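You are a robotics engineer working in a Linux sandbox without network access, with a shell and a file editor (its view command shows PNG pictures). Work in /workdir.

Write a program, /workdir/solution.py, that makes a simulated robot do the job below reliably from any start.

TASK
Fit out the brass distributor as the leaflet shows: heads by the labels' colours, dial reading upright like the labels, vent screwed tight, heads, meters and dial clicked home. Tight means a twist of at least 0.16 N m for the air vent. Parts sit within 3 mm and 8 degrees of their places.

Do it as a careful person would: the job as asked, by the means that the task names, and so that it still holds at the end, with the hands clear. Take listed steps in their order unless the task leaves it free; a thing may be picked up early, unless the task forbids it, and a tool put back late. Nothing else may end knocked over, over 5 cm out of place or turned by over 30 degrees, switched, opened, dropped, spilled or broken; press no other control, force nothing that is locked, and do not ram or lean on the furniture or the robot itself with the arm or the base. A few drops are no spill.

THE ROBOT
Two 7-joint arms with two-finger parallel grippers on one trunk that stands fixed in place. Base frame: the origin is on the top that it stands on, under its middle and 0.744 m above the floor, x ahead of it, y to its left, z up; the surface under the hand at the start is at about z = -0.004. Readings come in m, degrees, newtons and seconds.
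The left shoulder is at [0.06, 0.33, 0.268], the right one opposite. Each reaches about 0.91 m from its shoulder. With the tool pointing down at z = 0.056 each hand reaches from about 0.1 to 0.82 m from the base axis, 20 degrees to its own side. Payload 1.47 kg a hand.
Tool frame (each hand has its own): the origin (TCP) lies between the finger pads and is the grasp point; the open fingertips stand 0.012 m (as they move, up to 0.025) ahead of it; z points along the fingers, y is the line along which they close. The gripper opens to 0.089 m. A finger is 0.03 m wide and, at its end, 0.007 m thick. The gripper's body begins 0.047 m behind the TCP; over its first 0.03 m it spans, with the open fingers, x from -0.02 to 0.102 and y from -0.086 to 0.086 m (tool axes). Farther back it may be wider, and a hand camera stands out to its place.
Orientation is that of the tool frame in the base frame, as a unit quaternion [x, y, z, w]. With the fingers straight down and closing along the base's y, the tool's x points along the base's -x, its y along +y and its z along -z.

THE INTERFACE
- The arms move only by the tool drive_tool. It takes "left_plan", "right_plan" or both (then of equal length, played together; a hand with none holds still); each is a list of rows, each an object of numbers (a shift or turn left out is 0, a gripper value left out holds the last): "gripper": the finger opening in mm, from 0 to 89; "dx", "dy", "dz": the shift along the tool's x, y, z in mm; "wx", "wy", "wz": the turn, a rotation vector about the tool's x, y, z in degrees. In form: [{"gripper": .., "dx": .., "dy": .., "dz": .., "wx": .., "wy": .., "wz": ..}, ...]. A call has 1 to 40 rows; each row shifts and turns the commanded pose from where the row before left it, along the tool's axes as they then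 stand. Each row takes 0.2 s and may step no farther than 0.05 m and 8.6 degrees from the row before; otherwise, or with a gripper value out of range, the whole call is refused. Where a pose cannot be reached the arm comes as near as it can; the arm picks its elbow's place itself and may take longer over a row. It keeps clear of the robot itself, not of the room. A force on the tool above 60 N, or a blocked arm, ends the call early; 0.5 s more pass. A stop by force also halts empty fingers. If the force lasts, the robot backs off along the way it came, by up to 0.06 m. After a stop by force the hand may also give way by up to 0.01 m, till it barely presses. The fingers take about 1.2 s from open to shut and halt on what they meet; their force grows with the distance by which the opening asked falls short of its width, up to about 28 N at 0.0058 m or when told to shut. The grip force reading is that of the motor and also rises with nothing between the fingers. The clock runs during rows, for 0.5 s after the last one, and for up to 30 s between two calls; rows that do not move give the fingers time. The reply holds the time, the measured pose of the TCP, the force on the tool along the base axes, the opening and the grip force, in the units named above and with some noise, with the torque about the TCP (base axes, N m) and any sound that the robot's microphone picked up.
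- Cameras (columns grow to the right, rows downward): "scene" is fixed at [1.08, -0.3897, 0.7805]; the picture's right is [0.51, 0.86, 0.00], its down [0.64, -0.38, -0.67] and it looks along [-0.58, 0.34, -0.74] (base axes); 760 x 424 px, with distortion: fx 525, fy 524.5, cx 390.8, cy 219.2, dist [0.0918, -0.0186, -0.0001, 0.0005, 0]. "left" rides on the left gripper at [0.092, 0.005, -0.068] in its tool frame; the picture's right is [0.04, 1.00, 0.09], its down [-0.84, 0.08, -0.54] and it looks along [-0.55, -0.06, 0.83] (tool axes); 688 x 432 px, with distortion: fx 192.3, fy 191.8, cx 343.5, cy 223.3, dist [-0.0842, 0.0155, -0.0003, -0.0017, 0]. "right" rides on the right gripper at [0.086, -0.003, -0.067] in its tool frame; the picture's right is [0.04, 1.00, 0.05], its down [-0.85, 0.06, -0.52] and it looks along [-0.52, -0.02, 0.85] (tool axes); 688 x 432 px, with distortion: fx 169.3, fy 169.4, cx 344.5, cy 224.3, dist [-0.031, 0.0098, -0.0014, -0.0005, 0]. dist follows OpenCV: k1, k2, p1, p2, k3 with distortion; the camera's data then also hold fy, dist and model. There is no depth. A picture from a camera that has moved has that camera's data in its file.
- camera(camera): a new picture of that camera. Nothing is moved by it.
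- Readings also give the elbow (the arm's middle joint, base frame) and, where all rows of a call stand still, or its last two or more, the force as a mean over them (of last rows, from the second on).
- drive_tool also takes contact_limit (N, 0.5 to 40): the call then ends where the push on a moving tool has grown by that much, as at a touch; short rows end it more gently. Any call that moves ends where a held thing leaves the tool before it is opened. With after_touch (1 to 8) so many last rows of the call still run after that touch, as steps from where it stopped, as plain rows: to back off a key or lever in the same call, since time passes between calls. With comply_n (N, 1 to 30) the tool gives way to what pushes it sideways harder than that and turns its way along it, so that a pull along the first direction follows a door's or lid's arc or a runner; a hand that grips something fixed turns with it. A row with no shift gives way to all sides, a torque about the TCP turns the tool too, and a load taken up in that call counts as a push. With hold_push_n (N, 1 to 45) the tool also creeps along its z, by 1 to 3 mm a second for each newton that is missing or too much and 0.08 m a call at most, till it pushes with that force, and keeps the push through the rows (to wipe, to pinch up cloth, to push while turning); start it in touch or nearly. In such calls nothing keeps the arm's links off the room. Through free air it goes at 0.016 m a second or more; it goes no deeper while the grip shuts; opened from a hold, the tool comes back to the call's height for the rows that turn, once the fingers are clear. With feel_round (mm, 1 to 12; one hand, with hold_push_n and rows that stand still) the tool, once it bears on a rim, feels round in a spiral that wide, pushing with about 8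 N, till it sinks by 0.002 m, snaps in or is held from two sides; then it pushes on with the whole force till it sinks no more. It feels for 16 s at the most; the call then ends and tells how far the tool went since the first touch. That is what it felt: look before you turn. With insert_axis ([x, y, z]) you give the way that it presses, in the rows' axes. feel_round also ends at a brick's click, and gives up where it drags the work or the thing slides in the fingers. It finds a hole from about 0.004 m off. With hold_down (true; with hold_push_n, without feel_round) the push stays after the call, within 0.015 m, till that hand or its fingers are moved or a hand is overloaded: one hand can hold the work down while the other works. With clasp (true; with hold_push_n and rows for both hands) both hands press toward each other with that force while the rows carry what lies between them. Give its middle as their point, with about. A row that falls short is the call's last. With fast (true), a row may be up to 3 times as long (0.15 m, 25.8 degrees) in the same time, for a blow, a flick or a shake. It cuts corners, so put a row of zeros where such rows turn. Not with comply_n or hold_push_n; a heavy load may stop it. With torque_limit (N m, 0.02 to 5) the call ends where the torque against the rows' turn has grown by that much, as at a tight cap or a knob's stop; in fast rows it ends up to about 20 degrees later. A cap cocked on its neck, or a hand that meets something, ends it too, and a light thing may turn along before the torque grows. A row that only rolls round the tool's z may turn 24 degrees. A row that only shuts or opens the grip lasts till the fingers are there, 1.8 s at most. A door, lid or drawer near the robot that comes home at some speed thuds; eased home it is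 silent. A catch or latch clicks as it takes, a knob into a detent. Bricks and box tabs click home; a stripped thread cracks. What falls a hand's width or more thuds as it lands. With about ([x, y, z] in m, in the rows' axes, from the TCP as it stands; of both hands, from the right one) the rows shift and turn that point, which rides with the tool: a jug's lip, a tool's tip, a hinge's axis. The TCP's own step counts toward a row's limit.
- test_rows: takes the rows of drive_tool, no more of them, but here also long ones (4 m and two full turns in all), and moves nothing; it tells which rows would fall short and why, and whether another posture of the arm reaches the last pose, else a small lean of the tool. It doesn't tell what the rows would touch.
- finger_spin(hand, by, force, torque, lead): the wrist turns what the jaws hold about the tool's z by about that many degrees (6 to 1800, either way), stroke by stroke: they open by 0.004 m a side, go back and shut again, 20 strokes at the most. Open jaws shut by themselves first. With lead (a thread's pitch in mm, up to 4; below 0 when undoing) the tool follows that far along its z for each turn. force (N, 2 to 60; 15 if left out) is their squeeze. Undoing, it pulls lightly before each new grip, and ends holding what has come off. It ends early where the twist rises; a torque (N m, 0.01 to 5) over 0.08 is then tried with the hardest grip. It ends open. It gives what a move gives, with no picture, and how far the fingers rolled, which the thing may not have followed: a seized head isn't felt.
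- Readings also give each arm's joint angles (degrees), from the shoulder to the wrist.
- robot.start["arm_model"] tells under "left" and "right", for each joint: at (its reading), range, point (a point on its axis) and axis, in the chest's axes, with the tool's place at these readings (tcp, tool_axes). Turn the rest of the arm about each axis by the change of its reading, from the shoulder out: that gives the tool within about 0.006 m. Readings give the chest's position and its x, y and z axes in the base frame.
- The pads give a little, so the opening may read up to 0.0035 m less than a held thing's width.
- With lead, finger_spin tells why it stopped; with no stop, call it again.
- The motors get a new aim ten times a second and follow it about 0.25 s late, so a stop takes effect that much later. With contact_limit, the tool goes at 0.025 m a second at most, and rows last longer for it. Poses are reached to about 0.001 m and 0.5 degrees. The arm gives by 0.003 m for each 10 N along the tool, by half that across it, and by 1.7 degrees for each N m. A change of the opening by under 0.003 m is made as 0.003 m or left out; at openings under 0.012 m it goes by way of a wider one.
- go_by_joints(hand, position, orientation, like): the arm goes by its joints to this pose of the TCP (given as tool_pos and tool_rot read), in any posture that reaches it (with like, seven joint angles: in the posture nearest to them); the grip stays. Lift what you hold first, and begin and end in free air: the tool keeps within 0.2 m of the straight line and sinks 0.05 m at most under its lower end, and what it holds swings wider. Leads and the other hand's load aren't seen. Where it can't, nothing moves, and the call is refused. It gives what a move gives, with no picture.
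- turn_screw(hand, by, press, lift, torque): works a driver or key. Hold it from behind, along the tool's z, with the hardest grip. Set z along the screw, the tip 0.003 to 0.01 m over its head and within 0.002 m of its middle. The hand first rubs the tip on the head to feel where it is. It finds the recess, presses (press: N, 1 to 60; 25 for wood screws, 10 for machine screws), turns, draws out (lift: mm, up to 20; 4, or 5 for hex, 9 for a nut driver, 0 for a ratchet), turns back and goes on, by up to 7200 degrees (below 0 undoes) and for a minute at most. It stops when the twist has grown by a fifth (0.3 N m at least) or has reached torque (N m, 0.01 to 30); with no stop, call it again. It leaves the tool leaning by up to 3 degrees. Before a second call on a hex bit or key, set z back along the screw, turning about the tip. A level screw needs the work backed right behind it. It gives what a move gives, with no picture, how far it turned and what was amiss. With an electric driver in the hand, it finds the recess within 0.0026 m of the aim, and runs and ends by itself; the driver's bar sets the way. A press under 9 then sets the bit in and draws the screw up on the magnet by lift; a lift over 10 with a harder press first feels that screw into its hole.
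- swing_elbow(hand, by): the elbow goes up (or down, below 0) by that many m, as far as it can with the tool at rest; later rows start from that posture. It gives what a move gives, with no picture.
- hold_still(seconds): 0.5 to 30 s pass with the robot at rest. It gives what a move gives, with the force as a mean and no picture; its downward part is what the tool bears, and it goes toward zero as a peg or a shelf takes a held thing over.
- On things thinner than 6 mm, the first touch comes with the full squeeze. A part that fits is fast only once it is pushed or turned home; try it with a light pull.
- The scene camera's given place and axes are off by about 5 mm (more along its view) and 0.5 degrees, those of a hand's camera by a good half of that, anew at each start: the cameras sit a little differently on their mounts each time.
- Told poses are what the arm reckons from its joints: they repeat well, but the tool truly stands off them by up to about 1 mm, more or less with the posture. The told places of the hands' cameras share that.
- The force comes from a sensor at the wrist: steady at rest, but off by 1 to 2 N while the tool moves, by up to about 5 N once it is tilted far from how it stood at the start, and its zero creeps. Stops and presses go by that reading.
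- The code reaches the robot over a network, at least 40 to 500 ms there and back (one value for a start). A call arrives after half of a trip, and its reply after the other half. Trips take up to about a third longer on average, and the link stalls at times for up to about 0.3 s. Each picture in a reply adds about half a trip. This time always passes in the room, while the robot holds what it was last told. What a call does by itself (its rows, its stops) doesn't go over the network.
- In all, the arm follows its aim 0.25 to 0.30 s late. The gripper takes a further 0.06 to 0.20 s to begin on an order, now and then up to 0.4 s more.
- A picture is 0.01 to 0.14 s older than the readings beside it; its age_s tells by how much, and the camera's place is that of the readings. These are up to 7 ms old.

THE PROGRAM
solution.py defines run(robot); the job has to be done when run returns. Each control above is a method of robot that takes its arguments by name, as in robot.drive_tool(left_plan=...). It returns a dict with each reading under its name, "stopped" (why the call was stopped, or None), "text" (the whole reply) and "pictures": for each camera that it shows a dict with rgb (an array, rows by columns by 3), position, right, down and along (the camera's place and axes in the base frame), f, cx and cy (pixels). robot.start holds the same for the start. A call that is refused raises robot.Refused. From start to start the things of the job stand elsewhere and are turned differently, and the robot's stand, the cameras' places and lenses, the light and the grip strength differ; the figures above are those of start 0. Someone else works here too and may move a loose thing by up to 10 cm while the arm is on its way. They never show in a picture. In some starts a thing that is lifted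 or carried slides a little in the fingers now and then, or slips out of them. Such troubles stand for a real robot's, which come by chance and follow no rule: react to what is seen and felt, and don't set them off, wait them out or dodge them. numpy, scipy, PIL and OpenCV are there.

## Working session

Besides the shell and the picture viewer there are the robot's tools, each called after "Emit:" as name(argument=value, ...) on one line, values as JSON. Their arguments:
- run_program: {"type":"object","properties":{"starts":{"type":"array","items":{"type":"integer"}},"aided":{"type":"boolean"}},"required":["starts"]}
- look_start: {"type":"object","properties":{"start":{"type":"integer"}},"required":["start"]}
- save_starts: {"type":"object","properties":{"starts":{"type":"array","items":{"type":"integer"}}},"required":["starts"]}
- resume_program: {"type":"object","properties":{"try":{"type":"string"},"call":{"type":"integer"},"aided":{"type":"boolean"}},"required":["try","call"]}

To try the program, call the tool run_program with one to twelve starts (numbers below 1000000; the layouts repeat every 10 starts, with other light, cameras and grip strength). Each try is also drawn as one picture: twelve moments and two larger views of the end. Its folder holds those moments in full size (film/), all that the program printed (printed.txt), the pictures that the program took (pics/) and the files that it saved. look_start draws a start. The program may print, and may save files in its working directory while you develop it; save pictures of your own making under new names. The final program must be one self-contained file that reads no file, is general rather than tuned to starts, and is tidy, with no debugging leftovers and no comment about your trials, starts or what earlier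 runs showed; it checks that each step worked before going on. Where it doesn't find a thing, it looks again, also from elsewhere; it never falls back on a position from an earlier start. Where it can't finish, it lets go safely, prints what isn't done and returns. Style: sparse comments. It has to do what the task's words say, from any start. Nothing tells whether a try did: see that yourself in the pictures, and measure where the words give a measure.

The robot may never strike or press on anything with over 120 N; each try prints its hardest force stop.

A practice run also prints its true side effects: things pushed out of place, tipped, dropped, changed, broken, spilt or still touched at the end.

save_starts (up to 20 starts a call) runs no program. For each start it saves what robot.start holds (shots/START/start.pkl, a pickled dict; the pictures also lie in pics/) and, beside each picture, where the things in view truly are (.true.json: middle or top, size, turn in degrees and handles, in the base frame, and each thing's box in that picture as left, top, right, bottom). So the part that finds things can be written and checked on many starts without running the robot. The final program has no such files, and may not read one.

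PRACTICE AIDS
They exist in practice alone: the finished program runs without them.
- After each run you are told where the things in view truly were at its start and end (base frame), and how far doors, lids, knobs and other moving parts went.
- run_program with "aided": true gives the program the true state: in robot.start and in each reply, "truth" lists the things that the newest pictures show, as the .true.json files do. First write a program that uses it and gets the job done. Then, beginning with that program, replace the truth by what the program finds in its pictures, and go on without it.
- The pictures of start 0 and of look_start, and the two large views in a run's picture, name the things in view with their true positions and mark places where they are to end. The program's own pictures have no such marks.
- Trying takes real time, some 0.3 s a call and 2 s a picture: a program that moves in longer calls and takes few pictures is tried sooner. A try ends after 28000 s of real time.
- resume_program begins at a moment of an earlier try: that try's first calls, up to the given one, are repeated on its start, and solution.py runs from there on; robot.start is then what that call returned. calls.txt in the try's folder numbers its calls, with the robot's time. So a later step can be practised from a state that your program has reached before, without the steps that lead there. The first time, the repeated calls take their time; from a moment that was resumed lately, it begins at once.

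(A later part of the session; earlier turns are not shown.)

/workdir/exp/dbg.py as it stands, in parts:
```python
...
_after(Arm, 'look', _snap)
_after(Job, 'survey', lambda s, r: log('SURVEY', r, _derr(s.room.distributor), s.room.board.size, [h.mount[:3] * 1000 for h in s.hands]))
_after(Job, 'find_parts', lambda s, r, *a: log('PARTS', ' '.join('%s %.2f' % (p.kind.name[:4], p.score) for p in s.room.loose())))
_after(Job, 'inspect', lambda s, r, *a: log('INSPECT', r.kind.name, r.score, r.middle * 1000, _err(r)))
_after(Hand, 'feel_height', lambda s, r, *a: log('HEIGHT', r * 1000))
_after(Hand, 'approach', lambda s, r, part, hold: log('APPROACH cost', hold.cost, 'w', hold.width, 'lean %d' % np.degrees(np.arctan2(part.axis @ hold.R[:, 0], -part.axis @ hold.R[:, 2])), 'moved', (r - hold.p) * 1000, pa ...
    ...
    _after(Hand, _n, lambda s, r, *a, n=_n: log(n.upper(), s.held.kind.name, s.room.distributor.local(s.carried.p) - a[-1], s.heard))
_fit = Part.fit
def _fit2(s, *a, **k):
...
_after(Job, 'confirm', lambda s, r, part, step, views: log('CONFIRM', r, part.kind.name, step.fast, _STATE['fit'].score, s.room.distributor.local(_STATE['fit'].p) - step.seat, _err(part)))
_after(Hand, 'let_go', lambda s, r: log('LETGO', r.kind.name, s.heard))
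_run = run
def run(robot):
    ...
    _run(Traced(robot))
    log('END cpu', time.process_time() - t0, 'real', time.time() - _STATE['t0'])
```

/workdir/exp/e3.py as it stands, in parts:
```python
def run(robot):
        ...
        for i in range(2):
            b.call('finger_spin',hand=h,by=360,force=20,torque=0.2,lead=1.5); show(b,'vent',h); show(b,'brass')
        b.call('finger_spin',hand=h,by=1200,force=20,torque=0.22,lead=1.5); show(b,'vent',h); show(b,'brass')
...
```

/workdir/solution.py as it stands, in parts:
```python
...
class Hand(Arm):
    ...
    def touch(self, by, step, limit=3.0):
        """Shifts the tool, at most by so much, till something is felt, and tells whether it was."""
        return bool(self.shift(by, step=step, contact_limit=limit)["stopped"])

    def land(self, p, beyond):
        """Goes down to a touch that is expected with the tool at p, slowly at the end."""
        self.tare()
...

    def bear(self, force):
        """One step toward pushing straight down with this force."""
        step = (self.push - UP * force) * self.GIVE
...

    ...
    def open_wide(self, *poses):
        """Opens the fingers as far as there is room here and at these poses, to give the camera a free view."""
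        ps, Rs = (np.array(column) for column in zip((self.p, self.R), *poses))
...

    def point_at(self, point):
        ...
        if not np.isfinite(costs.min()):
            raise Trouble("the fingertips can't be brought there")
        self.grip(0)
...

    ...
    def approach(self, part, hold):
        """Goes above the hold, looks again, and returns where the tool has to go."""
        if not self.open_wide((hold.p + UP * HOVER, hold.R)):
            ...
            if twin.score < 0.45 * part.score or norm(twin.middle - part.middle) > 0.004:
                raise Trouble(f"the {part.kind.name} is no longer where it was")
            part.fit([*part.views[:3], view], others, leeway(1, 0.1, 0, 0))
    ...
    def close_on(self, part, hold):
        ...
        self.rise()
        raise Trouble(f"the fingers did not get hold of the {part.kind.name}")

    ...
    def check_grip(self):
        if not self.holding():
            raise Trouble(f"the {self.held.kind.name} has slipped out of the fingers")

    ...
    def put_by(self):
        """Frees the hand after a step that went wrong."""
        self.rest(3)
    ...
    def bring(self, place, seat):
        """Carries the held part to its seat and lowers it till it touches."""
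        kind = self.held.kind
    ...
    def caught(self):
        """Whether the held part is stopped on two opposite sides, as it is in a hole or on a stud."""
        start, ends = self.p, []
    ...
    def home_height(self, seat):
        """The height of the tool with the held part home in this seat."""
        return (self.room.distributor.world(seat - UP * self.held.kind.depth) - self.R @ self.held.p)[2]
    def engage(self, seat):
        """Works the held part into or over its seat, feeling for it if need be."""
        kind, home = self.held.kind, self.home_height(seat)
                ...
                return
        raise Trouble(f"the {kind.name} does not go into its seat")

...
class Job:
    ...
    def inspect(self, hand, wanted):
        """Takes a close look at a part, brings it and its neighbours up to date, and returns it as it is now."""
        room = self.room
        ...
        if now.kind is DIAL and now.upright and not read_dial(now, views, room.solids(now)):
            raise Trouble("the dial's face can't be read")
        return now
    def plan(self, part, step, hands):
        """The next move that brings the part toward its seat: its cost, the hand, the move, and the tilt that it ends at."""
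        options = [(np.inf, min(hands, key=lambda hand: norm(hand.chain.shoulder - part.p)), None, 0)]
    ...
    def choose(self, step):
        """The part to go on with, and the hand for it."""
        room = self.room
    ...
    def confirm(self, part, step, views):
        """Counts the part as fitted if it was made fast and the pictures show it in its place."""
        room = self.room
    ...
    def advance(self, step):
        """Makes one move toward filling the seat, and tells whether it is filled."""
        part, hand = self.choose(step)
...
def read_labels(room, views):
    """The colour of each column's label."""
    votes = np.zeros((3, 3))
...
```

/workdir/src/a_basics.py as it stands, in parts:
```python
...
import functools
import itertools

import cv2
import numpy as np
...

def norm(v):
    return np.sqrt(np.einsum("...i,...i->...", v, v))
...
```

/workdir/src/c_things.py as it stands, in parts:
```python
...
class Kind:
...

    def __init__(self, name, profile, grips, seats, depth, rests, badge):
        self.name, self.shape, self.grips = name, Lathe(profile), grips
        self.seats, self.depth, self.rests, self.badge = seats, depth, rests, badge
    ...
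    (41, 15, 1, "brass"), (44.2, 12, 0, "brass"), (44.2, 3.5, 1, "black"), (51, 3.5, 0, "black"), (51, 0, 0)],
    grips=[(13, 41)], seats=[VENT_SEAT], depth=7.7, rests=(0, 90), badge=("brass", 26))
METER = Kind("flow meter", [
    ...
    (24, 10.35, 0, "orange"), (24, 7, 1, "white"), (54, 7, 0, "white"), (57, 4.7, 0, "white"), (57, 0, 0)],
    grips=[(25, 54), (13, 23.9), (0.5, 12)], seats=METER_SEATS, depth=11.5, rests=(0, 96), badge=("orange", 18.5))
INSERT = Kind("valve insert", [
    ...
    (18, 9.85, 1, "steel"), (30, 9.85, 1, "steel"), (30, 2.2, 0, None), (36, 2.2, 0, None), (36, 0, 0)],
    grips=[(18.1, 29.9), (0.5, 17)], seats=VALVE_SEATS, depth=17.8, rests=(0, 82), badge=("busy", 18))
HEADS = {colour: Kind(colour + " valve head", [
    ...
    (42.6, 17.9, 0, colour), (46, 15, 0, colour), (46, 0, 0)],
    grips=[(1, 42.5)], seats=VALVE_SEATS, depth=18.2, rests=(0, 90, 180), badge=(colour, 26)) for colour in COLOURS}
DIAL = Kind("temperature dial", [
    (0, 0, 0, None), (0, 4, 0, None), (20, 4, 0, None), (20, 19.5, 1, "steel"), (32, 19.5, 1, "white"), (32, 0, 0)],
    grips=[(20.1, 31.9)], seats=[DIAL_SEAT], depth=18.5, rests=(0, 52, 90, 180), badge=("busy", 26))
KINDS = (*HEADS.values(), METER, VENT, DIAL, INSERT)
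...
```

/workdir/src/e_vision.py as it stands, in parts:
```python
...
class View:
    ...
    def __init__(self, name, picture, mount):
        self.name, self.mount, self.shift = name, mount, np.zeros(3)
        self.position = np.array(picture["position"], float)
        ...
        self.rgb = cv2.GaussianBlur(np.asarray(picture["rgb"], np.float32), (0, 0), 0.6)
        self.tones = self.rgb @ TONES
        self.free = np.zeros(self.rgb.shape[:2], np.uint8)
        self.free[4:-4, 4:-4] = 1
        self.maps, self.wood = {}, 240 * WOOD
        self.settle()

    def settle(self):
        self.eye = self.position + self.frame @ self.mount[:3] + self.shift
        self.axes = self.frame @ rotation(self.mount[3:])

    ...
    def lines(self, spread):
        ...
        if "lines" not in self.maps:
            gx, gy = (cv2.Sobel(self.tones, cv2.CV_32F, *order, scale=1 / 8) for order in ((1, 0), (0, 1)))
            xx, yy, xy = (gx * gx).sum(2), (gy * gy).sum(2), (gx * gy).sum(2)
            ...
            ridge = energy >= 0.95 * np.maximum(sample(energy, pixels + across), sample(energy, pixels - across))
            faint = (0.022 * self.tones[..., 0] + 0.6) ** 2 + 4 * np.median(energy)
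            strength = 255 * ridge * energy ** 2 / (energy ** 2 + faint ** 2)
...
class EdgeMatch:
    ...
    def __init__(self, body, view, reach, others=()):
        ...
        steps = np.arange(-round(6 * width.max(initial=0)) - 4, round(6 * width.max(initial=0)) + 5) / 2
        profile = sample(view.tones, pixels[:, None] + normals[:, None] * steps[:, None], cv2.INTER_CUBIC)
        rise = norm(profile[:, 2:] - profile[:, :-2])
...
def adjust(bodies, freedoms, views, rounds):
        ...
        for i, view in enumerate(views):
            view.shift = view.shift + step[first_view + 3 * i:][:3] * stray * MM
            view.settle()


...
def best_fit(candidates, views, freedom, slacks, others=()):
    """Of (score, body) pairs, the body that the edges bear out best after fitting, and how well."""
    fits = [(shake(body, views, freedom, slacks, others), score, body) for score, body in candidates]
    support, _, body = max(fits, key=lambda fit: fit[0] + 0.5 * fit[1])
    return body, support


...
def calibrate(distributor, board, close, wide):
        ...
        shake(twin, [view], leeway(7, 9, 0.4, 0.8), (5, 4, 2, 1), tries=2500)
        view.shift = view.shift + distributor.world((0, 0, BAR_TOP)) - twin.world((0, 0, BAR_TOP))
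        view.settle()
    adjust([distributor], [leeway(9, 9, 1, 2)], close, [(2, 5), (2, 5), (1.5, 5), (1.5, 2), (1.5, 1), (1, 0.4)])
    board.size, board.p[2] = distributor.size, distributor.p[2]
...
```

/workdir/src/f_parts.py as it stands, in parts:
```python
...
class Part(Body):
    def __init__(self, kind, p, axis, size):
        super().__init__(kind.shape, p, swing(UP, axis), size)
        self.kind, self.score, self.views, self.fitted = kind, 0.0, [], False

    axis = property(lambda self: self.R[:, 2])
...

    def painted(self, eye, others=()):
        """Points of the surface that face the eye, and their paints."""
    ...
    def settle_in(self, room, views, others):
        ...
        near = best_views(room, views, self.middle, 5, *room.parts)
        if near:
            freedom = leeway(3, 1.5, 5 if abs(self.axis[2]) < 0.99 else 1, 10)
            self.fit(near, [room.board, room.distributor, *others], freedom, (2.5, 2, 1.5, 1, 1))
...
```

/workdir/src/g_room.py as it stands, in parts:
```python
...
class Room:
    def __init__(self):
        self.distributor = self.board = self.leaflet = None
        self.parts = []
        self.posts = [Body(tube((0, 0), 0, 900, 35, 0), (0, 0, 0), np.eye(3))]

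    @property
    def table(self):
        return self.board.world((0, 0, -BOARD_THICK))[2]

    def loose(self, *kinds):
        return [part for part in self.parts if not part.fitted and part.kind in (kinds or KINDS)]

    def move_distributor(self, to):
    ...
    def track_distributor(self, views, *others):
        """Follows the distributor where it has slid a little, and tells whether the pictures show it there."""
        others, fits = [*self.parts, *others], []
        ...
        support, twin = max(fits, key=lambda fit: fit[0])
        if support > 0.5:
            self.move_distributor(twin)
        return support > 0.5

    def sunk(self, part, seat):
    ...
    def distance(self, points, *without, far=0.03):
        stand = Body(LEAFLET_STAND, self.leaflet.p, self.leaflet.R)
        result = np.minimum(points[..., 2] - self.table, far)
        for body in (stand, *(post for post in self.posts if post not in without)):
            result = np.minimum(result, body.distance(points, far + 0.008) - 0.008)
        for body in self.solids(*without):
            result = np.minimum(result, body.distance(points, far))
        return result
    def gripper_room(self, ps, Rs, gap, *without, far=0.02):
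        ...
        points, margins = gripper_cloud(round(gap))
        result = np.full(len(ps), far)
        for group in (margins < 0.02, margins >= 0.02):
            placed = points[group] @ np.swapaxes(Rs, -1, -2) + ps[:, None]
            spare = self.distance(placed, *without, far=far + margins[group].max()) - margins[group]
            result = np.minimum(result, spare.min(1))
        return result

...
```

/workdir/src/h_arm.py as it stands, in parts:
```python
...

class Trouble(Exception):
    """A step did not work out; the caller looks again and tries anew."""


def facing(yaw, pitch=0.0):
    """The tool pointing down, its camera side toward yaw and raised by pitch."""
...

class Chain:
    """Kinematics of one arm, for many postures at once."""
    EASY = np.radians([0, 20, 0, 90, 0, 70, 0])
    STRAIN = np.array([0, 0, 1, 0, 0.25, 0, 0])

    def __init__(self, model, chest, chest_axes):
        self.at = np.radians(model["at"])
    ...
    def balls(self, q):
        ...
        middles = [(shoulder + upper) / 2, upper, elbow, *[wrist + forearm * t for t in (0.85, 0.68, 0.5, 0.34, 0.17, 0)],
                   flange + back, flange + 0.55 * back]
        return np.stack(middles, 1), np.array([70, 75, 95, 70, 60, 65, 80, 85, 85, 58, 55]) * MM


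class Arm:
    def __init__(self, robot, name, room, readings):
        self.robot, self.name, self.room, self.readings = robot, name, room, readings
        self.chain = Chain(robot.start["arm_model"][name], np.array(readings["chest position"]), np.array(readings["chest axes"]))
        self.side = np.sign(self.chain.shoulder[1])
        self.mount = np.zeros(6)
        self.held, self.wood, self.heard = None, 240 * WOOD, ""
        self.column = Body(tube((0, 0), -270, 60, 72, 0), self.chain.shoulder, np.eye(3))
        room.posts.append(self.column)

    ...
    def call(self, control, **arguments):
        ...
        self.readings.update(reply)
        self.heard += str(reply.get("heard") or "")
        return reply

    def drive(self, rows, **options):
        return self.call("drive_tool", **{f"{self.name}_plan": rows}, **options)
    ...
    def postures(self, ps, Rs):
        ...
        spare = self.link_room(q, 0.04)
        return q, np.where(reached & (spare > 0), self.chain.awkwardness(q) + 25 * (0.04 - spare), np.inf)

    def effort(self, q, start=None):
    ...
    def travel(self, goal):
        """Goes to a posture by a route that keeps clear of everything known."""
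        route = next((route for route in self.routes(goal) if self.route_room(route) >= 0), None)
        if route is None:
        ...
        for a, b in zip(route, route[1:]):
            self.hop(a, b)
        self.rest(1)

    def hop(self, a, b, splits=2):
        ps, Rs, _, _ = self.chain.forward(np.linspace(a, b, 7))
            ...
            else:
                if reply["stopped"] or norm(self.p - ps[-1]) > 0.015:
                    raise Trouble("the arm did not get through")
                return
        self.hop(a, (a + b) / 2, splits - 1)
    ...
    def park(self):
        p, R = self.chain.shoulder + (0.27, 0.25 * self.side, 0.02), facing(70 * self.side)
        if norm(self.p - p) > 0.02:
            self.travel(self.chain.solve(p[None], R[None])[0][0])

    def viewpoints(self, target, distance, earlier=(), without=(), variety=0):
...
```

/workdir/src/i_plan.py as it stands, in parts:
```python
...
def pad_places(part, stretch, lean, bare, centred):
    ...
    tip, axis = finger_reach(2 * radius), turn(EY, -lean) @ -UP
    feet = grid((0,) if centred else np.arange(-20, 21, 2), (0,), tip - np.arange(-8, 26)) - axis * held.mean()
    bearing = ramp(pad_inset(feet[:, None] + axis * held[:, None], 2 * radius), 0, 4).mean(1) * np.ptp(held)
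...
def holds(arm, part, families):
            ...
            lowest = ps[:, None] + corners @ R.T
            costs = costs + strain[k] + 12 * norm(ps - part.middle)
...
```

```bash
cd /workdir && cp -r src /workdir/exp/src_010 && grep -h INSPECT runs/010*/log.txt | sed -E 's/.*INSPECT //; s/\[.*//' | awk '{print $NF, $(NF-1)}' | sort -n | head -8 | tr '\n' ';' && python3 - <<'E'
import re
def sub(f,a,b):
    s=open('src/'+f).read(); assert s.count(a)==1,(f,a,s.count(a)); open('src/'+f,'w').write(s.replace(a,b))
# memory
sub('e_vision.py',"        self.tones = self.rgb @ TONES\n","")
sub('e_vision.py',"""            gx, gy = (cv2.Sobel(self.tones,""","""            tones = self.rgb @ TONES
            gx, gy = (cv2.Sobel(tones,""")
sub('e_vision.py',"0.022 * self.tones[..., 0]","0.022 * tones[..., 0]")
sub('e_vision.py',"sample(view.tones, pixels[:, None] + normals[:, None] * steps[:, None], cv2.INTER_CUBIC)","sample(view.rgb, pixels[:, None] + normals[:, None] * steps[:, None], cv2.INTER_CUBIC) @ TONES")
sub('g_room.py',"""        for group in (margins < 0.02, margins >= 0.02):
            placed = points[group] @ np.swapaxes(Rs, -1, -2) + ps[:, None]
            spare = self.distance(placed, *without, far=far + margins[group].max()) - margins[group]
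            result = np.minimum(result, spare.min(1))
""","""        for first, group in itertools.product(range(0, len(ps), 100), (margins < 0.02, margins >= 0.02)):
            some = slice(first, first + 100)
            placed = points[group] @ np.swapaxes(Rs[some], 1, 2) + ps[some, None]
            spare = self.distance(placed, *without, far=far + margins[group].max()) - margins[group]
            result[some] = np.minimum(result[some], spare.min(1))
""")
sub('g_room.py',"        result = np.full(len(ps), far)\n","        Rs, result = np.broadcast_to(Rs, (len(ps), 3, 3)), np.full(len(ps), far)\n")
# leaflet margin, lost distributor
sub('g_room.py',"        self.parts = []\n","        self.parts, self.distributor_lost, self.leaflet_margin = [], False, 0.008\n")
sub('g_room.py',"""        result = np.minimum(points[..., 2] - self.table, far)
        for body in (stand, *(post for post in self.posts if post not in without)):
            result = np.minimum(result, body.distance(points, far + 0.008) - 0.008)
        for body in self.solids(*without):
""","""        result = np.minimum(points[..., 2] - self.table, stand.distance(points, far + self.leaflet_margin) - self.leaflet_margin)
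        for body in (*self.solids(*without), *(post for post in self.posts if post not in without)):
""")
sub('g_room.py',"0, 900, 35, 0)","0, 900, 43, 0)")
sub('h_arm.py',"-270, 60, 72, 0)","-270, 68, 80, 0)")
sub('g_room.py',"""        if support > 0.5:
            self.move_distributor(twin)
        return support > 0.5
""","""        self.distributor_lost = support < 0.5
        if self.distributor_lost:
            raise Trouble("the distributor is no longer where it was")
        self.move_distributor(twin)
""")
sub('g_room.py','"""Follows the distributor where it has slid a little, and tells whether the pictures show it there."""','"""Follows the distributor where it has slid a little."""')
sub('h_arm.py','''class Trouble(Exception):
    """A step did not work out; the caller looks again and tries anew."""


''','')
sub('a_basics.py','''def norm(v):''','''class Trouble(Exception):
    """A step did not work out; the caller looks again and tries anew."""


def norm(v):''')
# the shoulder link
sub('h_arm.py',"""                   flange + back, flange + 0.55 * back]
        return np.stack(middles, 1), np.array([70, 75, 95, 70, 60, 65, 80, 85, 85, 58, 55]) * MM
""","""                   flange + back, flange + 0.55 * back]
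        radii = [70, 75, 95, 70, 60, 65, 80, 85, 85, 58, 55]
        for (along, aside, radius), side in itertools.product(self.SHOULDER_HOUSING, (-1, 1)):
            middles.append(shoulder + (unit(upper - shoulder) * along + axes[:, 1] * aside * side) * MM)
            radii.append(radius)
        return np.stack(middles, 1), np.array(radii) * MM
""")
sub('h_arm.py',"""0.25, 0, 0])
""","""0.25, 0, 0])
    SHOULDER_HOUSING = ((0, 75, 24), (75, 56, 63), (130, 35, 62))
""")
sub('h_arm.py',"""        p, R = self.chain.shoulder + (0.27, 0.25 * self.side, 0.02), facing(70 * self.side)
        if norm(self.p - p) > 0.02:
            self.travel(self.chain.solve(p[None], R[None])[0][0])
""","""        if norm(self.p - self.chain.forward(self.PARKED[None])[0][0]) > 0.02:
            self.travel(self.PARKED)
""")
sub('h_arm.py',"""class Arm:
""","""class Arm:
    PARKED = np.radians([20, -25, -57, 128, -20, 68, 30])

""")
sub('h_arm.py',"""        self.held, self.wood, self.heard = None, 240 * WOOD, ""
""","""        self.held, self.wood, self.heard = None, 240 * WOOD, ""
        self.visited, self.shunned = [], []
""")
sub('h_arm.py',"""        self.heard += str(reply.get("heard") or "")
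""","""        self.heard += str(reply.get("heard") or "")
        if leaning(reply):
            self.room.leaflet_margin = min(self.room.leaflet_margin + 0.003, 0.022)
""")
sub('h_arm.py',"""class Chain:""",'''def leaning(reply):
    """With how many newtons an arm's links leant on something during a call."""
    return max(map(int, re.findall(r"leant on something, up to (\\d+)", reply["text"])), default=0)


class Chain:''')
sub('a_basics.py',"import itertools\n","import itertools\nimport re\n")
sub('h_arm.py',"""if reply["stopped"] or norm(self.p - ps[-1]) > 0.015:
                    raise Trouble("the arm did not get through")
""","""if reply["stopped"] or norm(self.p - ps[-1]) > 0.015:
                    raise Trouble(f"the arm stopped short: {reply['stopped']}")
""")
sub('h_arm.py',"""            self.hop(a, b)
        self.rest(1)
""","""            self.hop(a, b)
        if leaning(self.rest(1)) > 8:
            raise Trouble("the arm touches something")
""")
sub('h_arm.py','''        route = next((route for''','''        self.visited.append(self.chain.forward(goal[None])[:2])
        route = next((route for''')
sub('h_arm.py',"""        return q, np.where(reached & (spare > 0), self.chain.awkwardness(q) + 25 * (0.04 - spare), np.inf)
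""","""        costs = self.chain.awkwardness(q) + 25 * (0.04 - spare)
        for p, R in self.shunned:
            costs += 1.2 * (norm(ps - p) < 0.06) * (np.sum(Rs * R, (1, 2)) > 2.85)
        return q, np.where(reached & (spare > 0), costs, np.inf)
""")
# ground clearance
sub('i_plan.py',"""            costs = costs + strain[k] + 12 * norm(ps - part.middle)
            costs[(lowest[..., 2] - room.ground(lowest)).min(1) < 1.6 * MM] = np.inf
""","""            above = (lowest[..., 2] - room.ground(lowest)).min(1) / MM
            costs = np.where(above > 0.6, costs + strain[k] + 12 * norm(ps - part.middle) + ramp(above, 1.8, 0.6), np.inf)
""")
sub('i_plan.py',"tip - np.arange(-8, 26))","tip - np.arange(-8, 26, 0.7))")
sub('c_things.py',"grips=[(20.1, 31.9)], seats=[DIAL_SEAT], depth=18.5, rests=(0, 52, 90, 180)","grips=[(20.1, 31.9), (1, 19)], seats=[DIAL_SEAT], depth=18.3, rests=(0, 90, 52, 180)")
sub('c_things.py',"depth=7.7","depth=7.5"); sub('c_things.py',"depth=11.5","depth=11.8"); sub('c_things.py',"depth=17.8","depth=18.1"); sub('c_things.py',"depth=18.2","depth=18.5")
E
cat > src/j_hand.py <<'E'
# ---------------------------------------------------------------- handling the parts

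class Hand(Arm):
    GIVE = np.array([0.15, 0.15, 0.4]) * MM
    TWIST = 0.24

    def __init__(self, *arguments):
        super().__init__(*arguments)
        self.hold, self.zero = None, np.zeros(3)

    push = property(lambda self: self.force - self.zero)
    carried = property(lambda self: self.held.at(self.p + self.R @ self.held.p, self.R @ self.held.R))
    holding = property(lambda self: self.gap > 3)
    clicked = property(lambda self: "snap" in self.heard or "click" in self.heard)

    def tare(self):
        self.zero, self.heard = self.force, ""

    def touch(self, by, step, limit=3.0):
        """Shifts the tool, at most by so much, till something is felt, and tells whether it was."""
        return bool(self.shift(by, step=step, contact_limit=limit)["stopped"])

    def land(self, p, beyond):
        """Goes down to a touch that is expected with the tool at p, slowly at the end."""
        self.tare()
        return self.touch(p + UP * 0.005 - self.p, 0.004) or self.touch(p - UP * beyond - self.p, 0.0012)

    def bear(self, force):
        """One step toward pushing straight down with this force."""
        step = (self.push - UP * force) * self.GIVE
        self.shift(step.clip(-0.004, 0.004), rest=2)

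    def ease(self):
        for _ in range(8):
            if self.push[2] < 3.5 and norm(self.push[:2]) < 4:
                break
            self.bear(1.5)

    def press(self, lowest, most):
        """Pushes down ever harder, not below this height, and tells whether it came to a click or to this force."""
        for _ in range(24):
            if self.clicked or self.push[2] >= most or self.p[2] < lowest:
                break
            self.bear(min(self.push[2] + 9, most + 5))
        firm = self.push[2] >= most
        self.ease()
        return self.clicked or firm

    def rise(self, by=HOVER):
        stopped = self.shift(UP * by, step=0.012)["stopped"]
        if stopped:
            raise Trouble(f"the hand stopped on its way up: {stopped}")

    def open_wide(self, *poses):
        """Opens the fingers as far as there is room here and at these poses, to give the camera a free view."""
        ps, Rs = (np.array(column) for column in zip((self.p, self.R), *poses))
        gap = next((gap for gap in (80, 65, 50) if self.room.gripper_room(ps, Rs, gap).min() > 0.005), None)
        if gap and abs(gap - self.gap) > 3:
            self.grip(gap)
        return gap

    def feel(self, point, beyond):
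        """Sets the shut fingers down on this point, and returns by how much it lies higher than thought."""
        Rs = np.array([facing(yaw) for yaw in range(0, 360, 15)])
        p = point + UP * finger_reach(0) * MM
        q, costs = pose_costs(self, np.tile(p + UP * 0.003, (len(Rs), 1)), Rs, 0, None)
        if not np.isfinite(costs.min()):
            raise Trouble("the fingertips can't be brought there")
        self.grip(0)
        self.travel(q[(costs + 0.2 * self.effort(q)).argmin()])
        if not self.land(p, beyond) or self.p[2] > p[2] + beyond:
            self.rise()
            raise Trouble("what was seen is not felt there")
        return self.p[2] - p[2]

    def drag(self, part):
        """Draws a part that the fingers can't get round toward a clear place, with the fingertips on top of it."""
        way = (free_spots(self.room, part, 1)[0][0] - part.middle) * (1, 1, 0)
        self.feel(part.top, 0.008)
        self.bear(5)
        self.touch(0.035 * unit(way), 0.003, 10.0)
        self.rise()

    def approach(self, part, hold):
        """Goes above the hold, looks again, and returns where the tool has to go."""
        if not self.open_wide((hold.p + UP * HOVER, hold.R)):
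            self.grip(hold.opening)
        self.reach(hold.q, hold.p + UP * HOVER, hold.R)
        view, others, before = self.look(), self.room.solids(part), copy.copy(part)
        if self.room.seen(part.middle[None], view, part)[0]:
            twin = copy.copy(part)
            twin.fit([view], others, leeway(1.5, 0.1, 0.1, 3))
            if twin.score < 0.45 * part.score or norm(twin.middle - part.middle) > 0.004:
                raise Trouble(f"the {part.kind.name} is no longer where it was")
            part.fit([*part.views[:3], view], others, leeway(1, 0.1, 0, 0))
        return hold.p + part.middle - before.middle

    def close_on(self, part, hold):
        p = self.approach(part, hold)
        self.grip(hold.opening)
        self.align(p + UP * HOVER, hold.R)
        self.land(p, 0)
        if self.p[2] < p[2] + 0.003:
            self.grip(0)
            if abs(self.gap + 0.7 - hold.width) < 2.8:
                self.room.parts.remove(part)
                self.hold, self.held = hold, part.at(np.zeros(3), hold.R.T @ part.R)
                self.held.p = (part.middle - self.p) @ self.R * (1, 0, 1) - self.held.middle
                return
            self.grip(max(hold.opening, self.gap + 4))
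        self.rise()
        raise Trouble(f"the fingers did not get hold of the {part.kind.name}")

    def lift(self):
        self.rise(HOVER + 0.01)
        self.check_grip()

    def check_grip(self):
        if abs(self.gap + 0.7 - self.hold.width) > 3.5:
            raise Trouble(f"the {self.held.kind.name} has slipped")

    def let_go(self):
        self.ease()
        part = self.carried
        self.grip(release_gap(part, self.hold))
        self.held, part.handled = None, True
        self.room.parts.append(part)
        self.rise(0.06)
        return part

    def set_down(self, place):
        self.reach(place.q, place.p + UP * HOVER, place.R)
        if not self.land(place.p, 0.04) or not self.holding:
            raise Trouble(f"the {self.held.kind.name} is not felt to come down")
        self.let_go()

    def put_by(self):
        """Frees the hand after a step that went wrong."""
        self.rest(4)
        if not self.holding:
            part, self.held = self.carried, None
            part.p[2], part.R, part.handled = self.room.ground(part.p[None])[0], np.eye(3), True
            self.room.parts.append(part)
            self.rise()
            return
        self.rise(0.03)
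        part, hold = self.carried, self.hold._replace(p=self.p, R=self.R)
        places = [resting_place(self, part, hold, tilt, *free_spots(self.room, part)) for tilt in part.kind.rests[:2]]
        self.set_down(next((place for place in places if np.isfinite(place.cost)), Place(*self.hold[:4])))

    def squared(self):
        """The orientation of the tool in which the held part stands as it is to on the distributor."""
        axes = self.room.distributor.R
        return axes @ self.held.R.T if self.held.kind is DIAL else swing(self.carried.axis, axes[:, 2]) @ self.R

    def bring(self, place, seat):
        """Carries the held part to its seat and lowers it till it touches."""
        kind = self.held.kind
        self.reach(place.q, place.p + UP * (kind.depth + (36 if kind in HEADS.values() else 24)) * MM, place.R)
        view, part = self.look(), self.carried
        self.check_grip()
        self.room.track_distributor([view], part)
        if kind is DIAL:
            read_dial(part, [view], ())
            self.held.R = self.R.T @ part.R
        R = self.squared()
        rim = self.room.distributor.world(seat) - R @ self.held.p
        self.align(rim + UP * (self.p - rim)[2], R)
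        self.land(rim, (kind.depth + 6) * MM)

    def caught(self):
        """Whether the held part is stopped on two opposite sides, as it is in a hole or on a stud."""
        start, ends = self.p, []
        for side in (1, -1):
            if not self.touch(start + side * 0.0035 * self.R[:, 1] - self.p, 0.0006, 2.5):
                self.shift(start - self.p, step=0.002)
                return False
            ends.append(self.p)
        self.shift((ends[0] - ends[1]) / 2)
        return True

    def home_height(self, seat):
        """The height of the tool with the held part home in this seat."""
        return (self.room.distributor.world(seat - UP * self.held.kind.depth) - self.R @ self.held.p)[2]

    def engage(self, seat):
        """Works the held part into or over its seat, feeling for it if need be."""
        kind, home = self.held.kind, self.home_height(seat)

        def deep():
            self.check_grip()
            return self.clicked or self.p[2] < home + 0.45 * kind.depth * MM

        for attempt in range(4):
            if attempt:
                self.rest(3, hold_push_n=6.0, feel_round=3.0 + attempt)
                self.ease()
            if deep():
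                return
            self.touch(UP * (home - 0.004 - self.p[2]), 0.0012, 6.0)
            if deep() or self.caught():
                return
        raise Trouble(f"the {kind.name} does not go into its seat")

    def screw_tight(self):
        for _ in range(3):
            reply = self.call("finger_spin", hand=self.name, by=1000, force=20, torque=self.TWIST, lead=1.5)
            if reply["stopped"]:
                return "torque" in reply["stopped"]
        return False

    def secure(self, seat):
        """Screws or pushes the held part in, and tells whether it is fast.

        An insert only has to lie in its seat; the dial would turn in the grip, and is left for the fingertips.
        """
        kind = self.held.kind
        if kind is VENT:
            return self.screw_tight()
        self.press(self.home_height(seat) - 0.003, 5 if kind in (INSERT, DIAL) else 35)
        return self.clicked or kind is INSERT

    def press_on(self, part):
        """Pushes a part home with shut fingers, and tells whether it is fast."""
        self.feel(part.top, 0.008)
        fast = self.press(self.p[2] - 0.015, 50)
        self.rise()
        return fast

    def loosen(self):
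        """Takes the held part off a seat on which it sits wrongly."""
        if self.held.kind is VENT:
            self.call("finger_spin", hand=self.name, by=-1800, force=28, lead=-1.5)
            self.grip(0)
        start = self.p
        self.shift(UP * 0.016, step=0.002, rest=2)
        if self.push[2] < -8:
            self.shift(start - self.p, step=0.002, rest=2)
            self.let_go()
            raise Trouble("the part does not come off its seat")
E
cat > src/k_job.py <<'E'
# ---------------------------------------------------------------- finding things

class Scout:
    """Keeps what is known of the room up to date, with the cameras of both hands."""

    def __init__(self, robot):
        self.robot, self.room = robot, Room()
        readings = dict(robot.start)
        self.hands = [Hand(robot, name, self.room, readings) for name in HANDS]
        self.rounds = 0

    def park(self, but=None):
        for hand in sorted(self.hands, key=lambda hand: -hand.side * hand.p[1]):
            if hand is not but:
                hand.park()

    def glance(self):
        """A picture by each camera from where it is."""
        mounts = {"scene": np.zeros(6), **{hand.name: hand.mount for hand in self.hands}}
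        views = [View(name, self.robot.camera(camera=name)["pictures"][name], mount) for name, mount in mounts.items()]
        for view, hand in itertools.product(views, self.hands):
            for points, _ in gripper_pieces(round(hand.gap))[:-2]:
                view.cover(points @ hand.R.T + hand.p)
        return views

    def tour(self, hand, targets, distance, variety, without=()):
        self.park(but=hand)
        hand.open_wide()
        views = []
        for target in targets:
            views.append(hand.look_from(hand.viewpoints(target[None], distance, views, without, variety)))
        return views

    def look_everywhere(self):
        """Wide pictures of the board and close ones of the distributor, from other places each time."""
        board, wide, close = self.room.board, [], []
        aside = turn(UP, 137 * self.rounds) @ EX * 50 * min(self.rounds, 2)
        self.rounds += 1
        for hand in self.hands[::-1]:
            half = hand.side * np.sign(board.R[1, 0])
            wide += self.tour(hand, board.world(aside + [(290 * half, -60, 10), (340 * half, 50, 10), (250 * half, 0, 10)]), 0.27, 1.5)
            close += self.tour(hand, self.room.distributor.world(aside / 2 + [(0, 0, 50)] * 3), 0.21, 4)
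        return wide, close

    def survey(self, earlier):
        """Finds everything, and returns the labels' colours. The wide pictures are added to the earlier ones."""
        room = self.room
        for hand in self.hands:
            hand.mount[:] = 0
        views = self.glance() + earlier[-6:]
        for view in views:
            view.settle(np.zeros(3))
        room.distributor = find_distributor(views, 1.02, 0.004)
        room.board = find_board(views, room.distributor)
        room.leaflet = find_leaflet(views, room.table)
        room.parts = []
        self.park()
        wide, close = self.look_everywhere()
        earlier += wide
        if calibrate(room.distributor, room.board, close, wide) < 0.55:
            raise Trouble("the distributor is not made out clearly")
        hand = self.hands[self.rounds % 2 - 1]
        self.park(but=hand)
        error = hand.feel(room.distributor.world((64, BACK, BAR_TOP)), 0.005)
        hand.rise(0.06)
        for body in (room.distributor, room.board):
            body.p[2] += error
        adjust([room.distributor, room.board], [leeway(5, 0.01, 0.3, 2), leeway(5, 2, 0, 2)], close + wide,
               [(2.5, 0.4), (1.5, 0.4), (1, 0.4)])
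        self.find_parts(wide + close)
        return self.read_labels(close)

    def read_labels(self, views):
        """The colour of each column's label."""
        distributor = self.room.distributor
        for hand in self.hands * 2:
            shares = label_shares(self.room, views)
            orders = sorted(itertools.permutations(range(3)), key=lambda order: -shares[range(3), order].sum())
            if shares[range(3), orders[0]].sum() > shares[range(3), orders[1]].sum() + 0.15:
                return [COLOURS[k] for k in orders[0]]
            views = views + self.tour(hand, distributor.world([(x, -70, PLATE_TOP + 2) for x in COLUMNS]), 0.17, 1.5)
        raise Trouble("the labels can't be read")

    def find_parts(self, views):
        """Searches these pictures for the parts that are missing."""
        room, farther = self.room, 50 * min(self.rounds - 1, 3)
        spots = room.board.world(grid(*(np.arange(-half, half, 3) for half in BOARD_HALF + 150 + farther)))
        for kind in KINDS:
            count = kind.count - sum(part.kind is kind for part in room.parts)
            if count > 0:
                room.parts += [part for part in search(kind, room, views, spots, room.parts, count)[:count] if part.score > LIKELY]

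    def find_near(self, part, views):
        """The part as these pictures show it at or near its last place, or None."""
        room = self.room
        twin, others = copy.copy(part), [other for other in room.parts if other is not part]
        twin.settle_in(room, views, others)
        for reach in (0.015, 0.14):
            spots = part.middle + grid(*[np.arange(-reach, reach, 0.003)] * 2)
            twin = max([twin, *search(part.kind, room, views, spots, others, 1)], key=lambda found: found.score)
            if twin.score > max(SURE, 0.65 * part.score):
                break
        again = copy.copy(twin)
        again.settle_in(room, views, others)
        twin = max(twin, again, key=lambda found: found.score)
        twin.handled = part.handled
        return twin if twin.score > LIKELY else None

    def inspect(self, hand, part):
        """Takes a close look at a part, brings it and its neighbours up to date, and returns it as it is now."""
        room = self.room
        views = self.tour(hand, [part.middle] * 2, 0.17, 0, [part])
        refine(room.board, views, leeway(1, 0.02, 0, 0.1), (2, 1), room.solids(room.board), room.board.local(part.p))
        for other in room.loose():
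            if other is not part and norm(other.p - part.p) < 0.2 and len(best_views(room, views, other.middle, 2, other)) == 2:
                score = other.rate(views, room.solids(other))
                moved = self.find_near(other, views) if score < 0.4 * other.score else None
                if moved and moved.score > max(SURE, 2 * score):
                    room.parts[room.parts.index(other)] = moved
        now = self.find_near(part, views)
        room.parts.remove(part)
        for other in room.parts:
            other.views = []
        if now:
            room.parts.append(now)
        if not now or norm(now.middle - part.middle) > 0.03:
            raise Trouble(f"the {part.kind.name} is no longer where it was")
        if now.kind is DIAL and now.upright and not read_dial(now, views, room.solids(now)):
            raise Trouble("the dial's face can't be read")
        return now

    def find_distributor_again(self):
        room, views = self.room, self.glance()
        before = room.distributor
        found = find_distributor(views, before.size, before.p[2])
        found.p[2] = before.p[2]
        room.move_distributor(max(before, found, key=lambda body: edge_agreement(body, views, body.p[None], body.R[None], 3)[0]))
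        hand = min(self.hands, key=lambda hand: norm(hand.p - found.p))
        room.track_distributor(self.tour(hand, room.distributor.world([(0, 0, 50)] * 3), 0.21, 4))

    def on_seat(self, part, seat, views):
        """Moves the part to where the pictures show it on this seat, and tells whether they do."""
        room, depth = self.room, part.kind.depth
        room.track_distributor(views)
        fits = [part.at(room.distributor.world(seat - UP * sunk), room.distributor.R) for sunk in np.arange(depth, 0, -3)]
        for twin in fits:
            twin.fit(views, room.solids(part), leeway(0.4, 1.5, 0.4, 0))
        best = max(fits, key=lambda twin: twin.score + 0.04 * (twin is fits[0]))
        if best.score < 0.2 or part.kind is DIAL and not read_dial(best, views, ()):
            return False
        part.p, part.R = best.p, best.R
        return True


def label_shares(room, views):
    """For each column and colour, the share of the label that shows it."""
    found, seen = np.zeros((3, 3)), np.full((3, 1), 20)
    for view, (column, x) in itertools.product(views, enumerate(COLUMNS)):
        points = room.distributor.world(grid(x + np.linspace(-19, 19, 9), np.linspace(-71, -57, 5), (PLATE_TOP + 0.5,)))
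        points = points[room.seen(points, view)]
        seen[column] += len(points)
        found[column] += [view.tally(view.paints(), PAINTS.index(colour), points[None])[0][0] for colour in COLOURS]
    return found / seen


# ---------------------------------------------------------------- the job

class Step:
    """One seat to fill. fast: the part in it has clicked or come tight."""

    def __init__(self, kind, seat):
        self.kind, self.seat, self.fast = kind, np.array(seat), False
        self.detours = self.fittings = self.setbacks = 0


class Job(Scout):
    TRIES = 24

    def plan(self, part, step, hands):
        """The next move that brings the part toward its seat: its cost, the hand, the move, and the tilt that it ends at."""
        options = [(np.inf, min(hands, key=lambda hand: abs(norm(hand.chain.shoulder - part.p) - 0.5)), None, 0)]
        stages = [(0, None)] * bool(part.upright) + [(6 + 3 * step.detours * part.upright, 0)]
        for (later, tilt), hand in itertools.product([*stages, (10 + 3 * step.detours, part.kind.rests[1])], hands):
            if later + 1.5 < min(option[0] for option in options):
                move = move_to_seat(hand, part, step.seat) if tilt is None else move_to_rest(hand, part, tilt)
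                options.append((later + move.cost, hand, move, tilt))
        return min(options, key=lambda option: option[0])

    def choose(self, step):
        """The part to go on with, and the hand for it."""
        room = self.room
        if room.distributor_lost:
            self.find_distributor_again()
        if sum(part.kind is step.kind for part in room.parts) < step.kind.count:
            self.find_parts(sum(self.look_everywhere(), []))
        parts = room.loose(step.kind)
        if not parts:
            raise Trouble("none is to be seen")
        parts = [part for part in parts if part.handled or room.sunk(part, step.seat) is not None] or parts
        plans = [self.plan(part, step, self.hands) for part in parts]
        k = np.argmin([plan[0] for plan in plans])
        return parts[k], plans[k][1]

    def askew(self, part):
        return angle_between(part.R[:, 0], self.room.distributor.R[:, 0]) if part.kind is DIAL else 0

    def confirm(self, part, step, views):
        """Counts the part as fitted if it was made fast and the pictures show it in its place."""
        if step.fast and self.on_seat(part, step.seat, views):
            home = self.room.distributor.world(step.seat - UP * part.kind.depth)
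            if norm(part.p - home) < 0.0027 and self.askew(part) < 6:
                part.p, part.fitted = home, True
        return part.fitted

    def fasten(self, hand, step):
        """Makes the part fast that the hand holds on the seat, and tells whether it is seen to be home."""
        hand.engage(step.seat)
        step.fittings += 1
        step.fast = hand.secure(step.seat)
        part = hand.let_go()
        hand.open_wide()
        if not step.fast and part.kind is not VENT and self.on_seat(part, step.seat, [hand.look()]):
            if self.askew(part) < min(2 + step.fittings, 5):
                step.fast = hand.press_on(part)
                hand.open_wide()
        return step.fast and self.confirm(part, step, [hand.look()])

    def advance(self, step):
        """Makes one move toward filling the seat, and tells whether it is filled."""
        part, hand = self.choose(step)
        part = self.inspect(hand, part)
        on_seat = self.room.sunk(part, step.seat) is not None
        if on_seat and self.confirm(part, step, part.views):
            return True
        cost, hand, move, tilt = self.plan(part, step, [hand])
        if not np.isfinite(cost):
            if not on_seat and not np.isfinite(self.plan(part, step, self.hands)[0]):
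                hand.drag(part)
            raise Trouble("the fingers can't get round it")
        hand.close_on(part, move.hold)
        if on_seat and tilt is None and step.fittings % 3 and not (step.fast and self.askew(part) > 5):
            hand.align(hand.p, hand.squared())
            return self.fasten(hand, step)
        if on_seat:
            hand.loosen()
        step.fast = False
        hand.lift()
        if tilt is None:
            hand.bring(move.place, step.seat)
            return self.fasten(hand, step)
        hand.set_down(move.place)
        if tilt or part.upright:
            step.detours += 1
            hand.shunned += hand.visited[-1:]
        return False

    def free_hands(self):
        for hand in self.hands:
            if hand.held:
                hand.put_by()

    def persist(self, name, tries, action):
        """Repeats an action till it gives a result. After a setback the hands prefer other poses."""
        for _ in range(tries):
            for hand in self.hands:
                hand.visited = []
            try:
                self.free_hands()
                result = action()
                if result:
                    return result
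            except Trouble as trouble:
                print(f"{name}: {trouble}")
                for hand in self.hands:
                    hand.shunned += hand.visited
        return None

    def fit_out(self, step):
        tries = itertools.count(1)

        def action():
            if next(tries) % 8 == 0:
                self.room.parts = [part for part in self.room.parts if part.fitted or part.kind is not step.kind]
            return self.advance(step)

        for hand in self.hands:
            hand.shunned = []
        return self.persist(step.kind.name, self.TRIES, action)

    def work(self):
        """Takes the leaflet's steps in their order, and returns what is left undone."""
        colours = self.persist("survey", 4, functools.partial(self.survey, []))
        if not colours:
            return [kind.name for kind in KINDS]
        steps = [Step(VENT, VENT_SEAT), *[Step(METER, seat) for seat in METER_SEATS], *[Step(INSERT, seat) for seat in VALVE_SEATS],
                 *[Step(HEADS[colour], seat) for colour, seat in zip(colours, VALVE_SEATS)], Step(DIAL, DIAL_SEAT)]
        return [step.kind.name for step in itertools.dropwhile(self.fit_out, steps)]

    def withdraw(self):
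        self.park()
        return True


def run(robot):
    job = Job(robot)
    undone = job.work()
    if not job.persist("withdrawing", 4, job.withdraw):
        undone.append("hands clear")
    print("Not done: " + ", ".join(undone) if undone else "The distributor is fitted out.")
E
python3 - <<'E'
def sub(f,a,b):
    s=open('src/'+f).read(); assert s.count(a)==1,(f,a,s.count(a)); open('src/'+f,'w').write(s.replace(a,b))
sub('k_job.py',"self.detours = self.fittings = self.setbacks = 0","self.detours = self.fittings = 0")
sub('e_vision.py',"""        self.name, self.mount, self.shift = name, mount, np.zeros(3)""","""        self.name, self.mount = name, mount""")
sub('e_vision.py',"""        self.settle()

    def settle(self):
        self.eye = self.position + self.frame @ self.mount[:3] + self.shift
""","""        self.settle(np.zeros(3))

    def settle(self, shift):
        self.shift, self.eye = shift, self.position + self.frame @ self.mount[:3] + shift
""")
sub('e_vision.py',"""            view.shift = view.shift + step[first_view + 3 * i:][:3] * stray * MM
            view.settle()
""","""            view.settle(view.shift + step[first_view + 3 * i:][:3] * stray * MM)
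""")
sub('e_vision.py',"""        view.shift = view.shift + distributor.world((0, 0, BAR_TOP)) - twin.world((0, 0, BAR_TOP))
        view.settle()
""","""        view.settle(view.shift + distributor.world((0, 0, BAR_TOP)) - twin.world((0, 0, BAR_TOP)))
""")
sub('e_vision.py','''after fitting, and how well."""
    fits = [(shake(body, views, freedom, slacks, others), score, body) for score, body in candidates]
    support, _, body = max(fits, key=lambda fit: fit[0] + 0.5 * fit[1])
    return body, support
''','''after fitting."""
    return max(candidates, key=lambda pair: 0.5 * pair[0] + shake(pair[1], views, freedom, slacks, others))[1]
''')
sub('c_things.py',"depth, rests, badge):","depth, rests, badge, count=1):")
sub('c_things.py',"self.name, self.shape, self.grips = name, Lathe(profile), grips","self.name, self.shape, self.grips, self.count = name, Lathe(profile), grips, count")
sub('c_things.py','badge=("orange", 18.5))','badge=("orange", 18.5), count=3)')
sub('c_things.py','badge=("busy", 18))','badge=("busy", 18), count=3)')
sub('f_parts.py',"        self.kind, self.score, self.views, self.fitted = kind, 0.0, [], False\n","        self.kind, self.score, self.views = kind, 0.0, []\n        self.fitted = self.handled = False\n")
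sub('f_parts.py',"""    def painted(self""","""    @property
    def top(self):
        skyward = unit(self.R[2] * (1, 1, 0)) * (abs(self.axis[2]) < 0.96)
        points = self.world(np.outer(self.shape.r, skyward) + np.outer(self.shape.z, UP))
        return points[points[:, 2] > points[:, 2].max() - 1.5 * MM].mean(0)

    def painted(self""")
sub('f_parts.py',"""        if near:
            freedom""","""        self.score = 0.0
        if near:
            freedom""")
s=open('exp/dbg.py').read()
s=s.replace("_after(Job, 'survey', lambda s, r:","_after(Job, 'survey', lambda s, r, *a:").replace("'feel_height'","'feel'")
s=s[:s.index('_fit = Part.fit')]+'''_after(Job, 'on_seat', lambda s, r, part, seat, views: log('ONSEAT', r, part.kind.name, part.rate(views, s.room.solids(part)), s.room.distributor.local(part.p) - seat, s.askew(part), _err(part)))
_after(Job, 'confirm', lambda s, r, part, step, views: log('CONFIRM', r, part.kind.name, step.fast))
def _wrap(name, f):
    old = globals()[name]
    def new(*a):
        r = old(*a); f(r); return r
    globals()[name] = new
_wrap('label_shares', lambda r: log('LABELS', r.ravel()))
_wrap('calibrate', lambda r: log('CALIB', r))
import resource
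'''+s[s.index("_after(Hand, 'let_go'"):].replace("time.time() - _STATE['t0'])","time.time() - _STATE['t0'], 'MB', resource.getrusage(0).ru_maxrss // 1024)")
open('exp/dbg.py','w').write(s)
E
./mk.sh exp/dbg.py; export OMP_NUM_THREADS=1 OPENBLAS_NUM_THREADS=1; cat > exp/t16.py <<'E'
exec(open('/workdir/exp/lib.py').read())
import resource
mb=lambda:resource.getrusage(0).ru_maxrss//1024
d='010_start6'; j,v=job_at(d,56); print(mb())
for h in j.hands:
    p,R,J,A=h.chain.forward(h.PARKED[None]); print(p,R[0,:,2],R[0,:,0],J[0,3],h.link_room(h.PARKED[None],0.08))
S=pickle.load(open('runs/'+d+'/snap.pkl','rb')); mounts={s['name']:s['mount'] for s in S}
V=[snap(d,s['n'])[1] for s in S[:12]]
for v in V: v.mount=mounts[v.name]; v.settle(np.zeros(3))
print(mb()); j.room.parts=[]; j.rounds=1; t=time.time(); j.find_parts(V); print(mb(),time.time()-t,len(j.room.parts),[list(v.maps) for v in V][:3],label_shares(j.room,V))
t=time.time(); print(j.plan(j.room.loose(VENT)[0],Step(VENT,VENT_SEAT),j.hands)[0],mb(),time.time()-t)
E
python3 -W ignore exp/t16.py
```

```text
0.41 insert;0.43 dial;0.45 insert;0.45 insert;0.49 insert;0.49 insert;0.5 insert;0.52 insert;93
[[0.353 0.605 0.236]] [ 0.016 -0.037 -0.999] [ 0.553  0.833 -0.022] [-0.017  0.405  0.546] [0.052]
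[[ 0.353 -0.604  0.236]] [ 0.016  0.037 -0.999] [ 0.553 -0.833 -0.022] [-0.017 -0.405  0.546] [0.035]
143
356 46.64622688293457 11 [['lines', 1, 'paints', 2, 3], ['lines', 1, 'paints', 2, 3], ['lines', 1, 'paints', 2, 4, 3, 5]] [[0.541 0.    0.   ]
 [0.    0.241 0.   ]
 [0.    0.    0.317]]
8.798362596159619 356 0.3866918087005615
```

```bash
cd /workdir && export OMP_NUM_THREADS=1 OPENBLAS_NUM_THREADS=1; cat > exp/t17.py <<'E'
exec(open('/workdir/exp/lib.py').read())
rng=np.random.default_rng(int(sys.argv[1])); res=collections.defaultdict(list); t0=time.time(); bad=[]
while time.time()-t0<float(sys.argv[2]):
    d='010_start%d'%rng.choice([0,4,7,8,9,22,23]); kind=[VENT,METER,INSERT,HEADS['green'],DIAL][rng.integers(5)]
    S=[s for s in pickle.load(open('runs/'+d+'/snap.pkl','rb')) if s['held'] and s['held'][0]==kind.name]; n=S[rng.integers(len(S))]['n']
    j,v=job_at(d,n); room=j.room; tilt=rng.choice(kind.rests[1:])
    seat=next(s for s in kind.seats[kind is HEADS['green']:] if not any(p.kind is kind and room.sunk(p,np.array(s)) for p in room.parts))
    spot=room.board.world((rng.uniform(-420,420),rng.uniform(-170,170),0))
    ps,Rs=settled(kind,room,spot[None],rng.uniform(0,360),tilt); p=Part(kind,ps[0],Rs[0][:,2],room.board.size)
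    ax=p.world(UP*np.linspace(0,p.shape.length,6)[:,None])
    if any((o.distance(ax)<p.shape.radius*MM).any() for o in [*room.parts,Body(LEAFLET_STAND,room.leaflet.p,room.leaflet.R)]): continue
    if p.middle[2]>room.board.p[2]+0.032: continue
    room.parts.append(p); step=Step(kind,seat); seq=''; first=(d,n,kind.name,p.p.copy(),p.axis.copy()); im=topmap(room,kind.name[:4]+str(tilt),0.003)
    for i in range(6):
        c,h,m,t=j.plan(p,step,j.hands)
        if not np.isfinite(c): seq+='X'; break
        if t is None: seq+='S'; break
        seq+='L' if t else 'U'; step.detours+=bool(t or p.upright); T=m.place.R@m.hold.R.T
        if t or p.upright: h.shunned.append((m.place.p+UP*HOVER,m.place.R))
        p.p,p.R=m.place.p+T@(p.p-m.hold.p),T@p.R
    res[kind.name[:5],int(tilt)].append(seq)
    if seq[-1]!='S':
        cv2.circle(im,(int((first[3][1]+0.6)/0.003),int(first[3][0]/0.003)),22,(0,255,0)); bad.append((first,seq,im))
for k in sorted(res): print(k,dict(collections.Counter(res[k])))
pickle.dump(bad,open('v/bad%s.pkl'%sys.argv[1],'wb'))
E
python3 -W ignore exp/t17.py 1 400 > v/o1.txt & python3 -W ignore exp/t17.py 2 400 > v/o2.txt; wait; cat v/o1.txt v/o2.txt; python3 -W ignore - <<'E'
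exec(open('/workdir/exp/lib.py').read())
B=sum([pickle.load(open('v/bad%d.pkl'%i,'rb')) for i in (1,2)],[]); print(len(B))
ims=[]
for f,s,im in B[:24]:
    cx,cy=int((f[3][1]+0.6)/0.003),int(f[3][0]/0.003); im=np.pad(im,((50,50),(50,50),(0,0)))[cy:cy+100,cx:cx+100]; im=cv2.resize(im,None,fx=2,fy=2)
    cv2.putText(im,'%s %s %d'%(f[2][:5],s,angle_between(f[4],UP)),(2,190),0,0.5,(0,255,0),1); ims.append(im)
sheet(ims,6,'v/a.png')
E
```

```text
('air v', 90) {'US': 18, 'LUS': 9}
('flow ', 96) {'LUS': 23, 'US': 9, 'LLLLLU': 1}
('green', 90) {'US': 11, 'LUS': 1}
('green', 180) {'LUS': 9, 'X': 15}
('tempe', 52) {'X': 1, 'US': 17, 'LUS': 1}
('tempe', 90) {'US': 14, 'LUS': 3}
('tempe', 180) {'LUS': 14, 'X': 1, 'LLUS': 1}
('valve', 82) {'LUS': 13, 'US': 14}
('air v', 90) {'LUS': 9, 'US': 14, 'X': 1}
('flow ', 96) {'LUS': 22, 'US': 13, 'LLUS': 3, 'LLLLLU': 1}
('green', 90) {'US': 21, 'LUS': 6}
('green', 180) {'X': 6, 'LUS': 5}
('tempe', 52) {'US': 13}
('tempe', 90) {'US': 6, 'LUS': 2}
('tempe', 180) {'LUS': 8, 'X': 1}
('valve', 82) {'US': 27, 'X': 5, 'LUS': 10}
32
```

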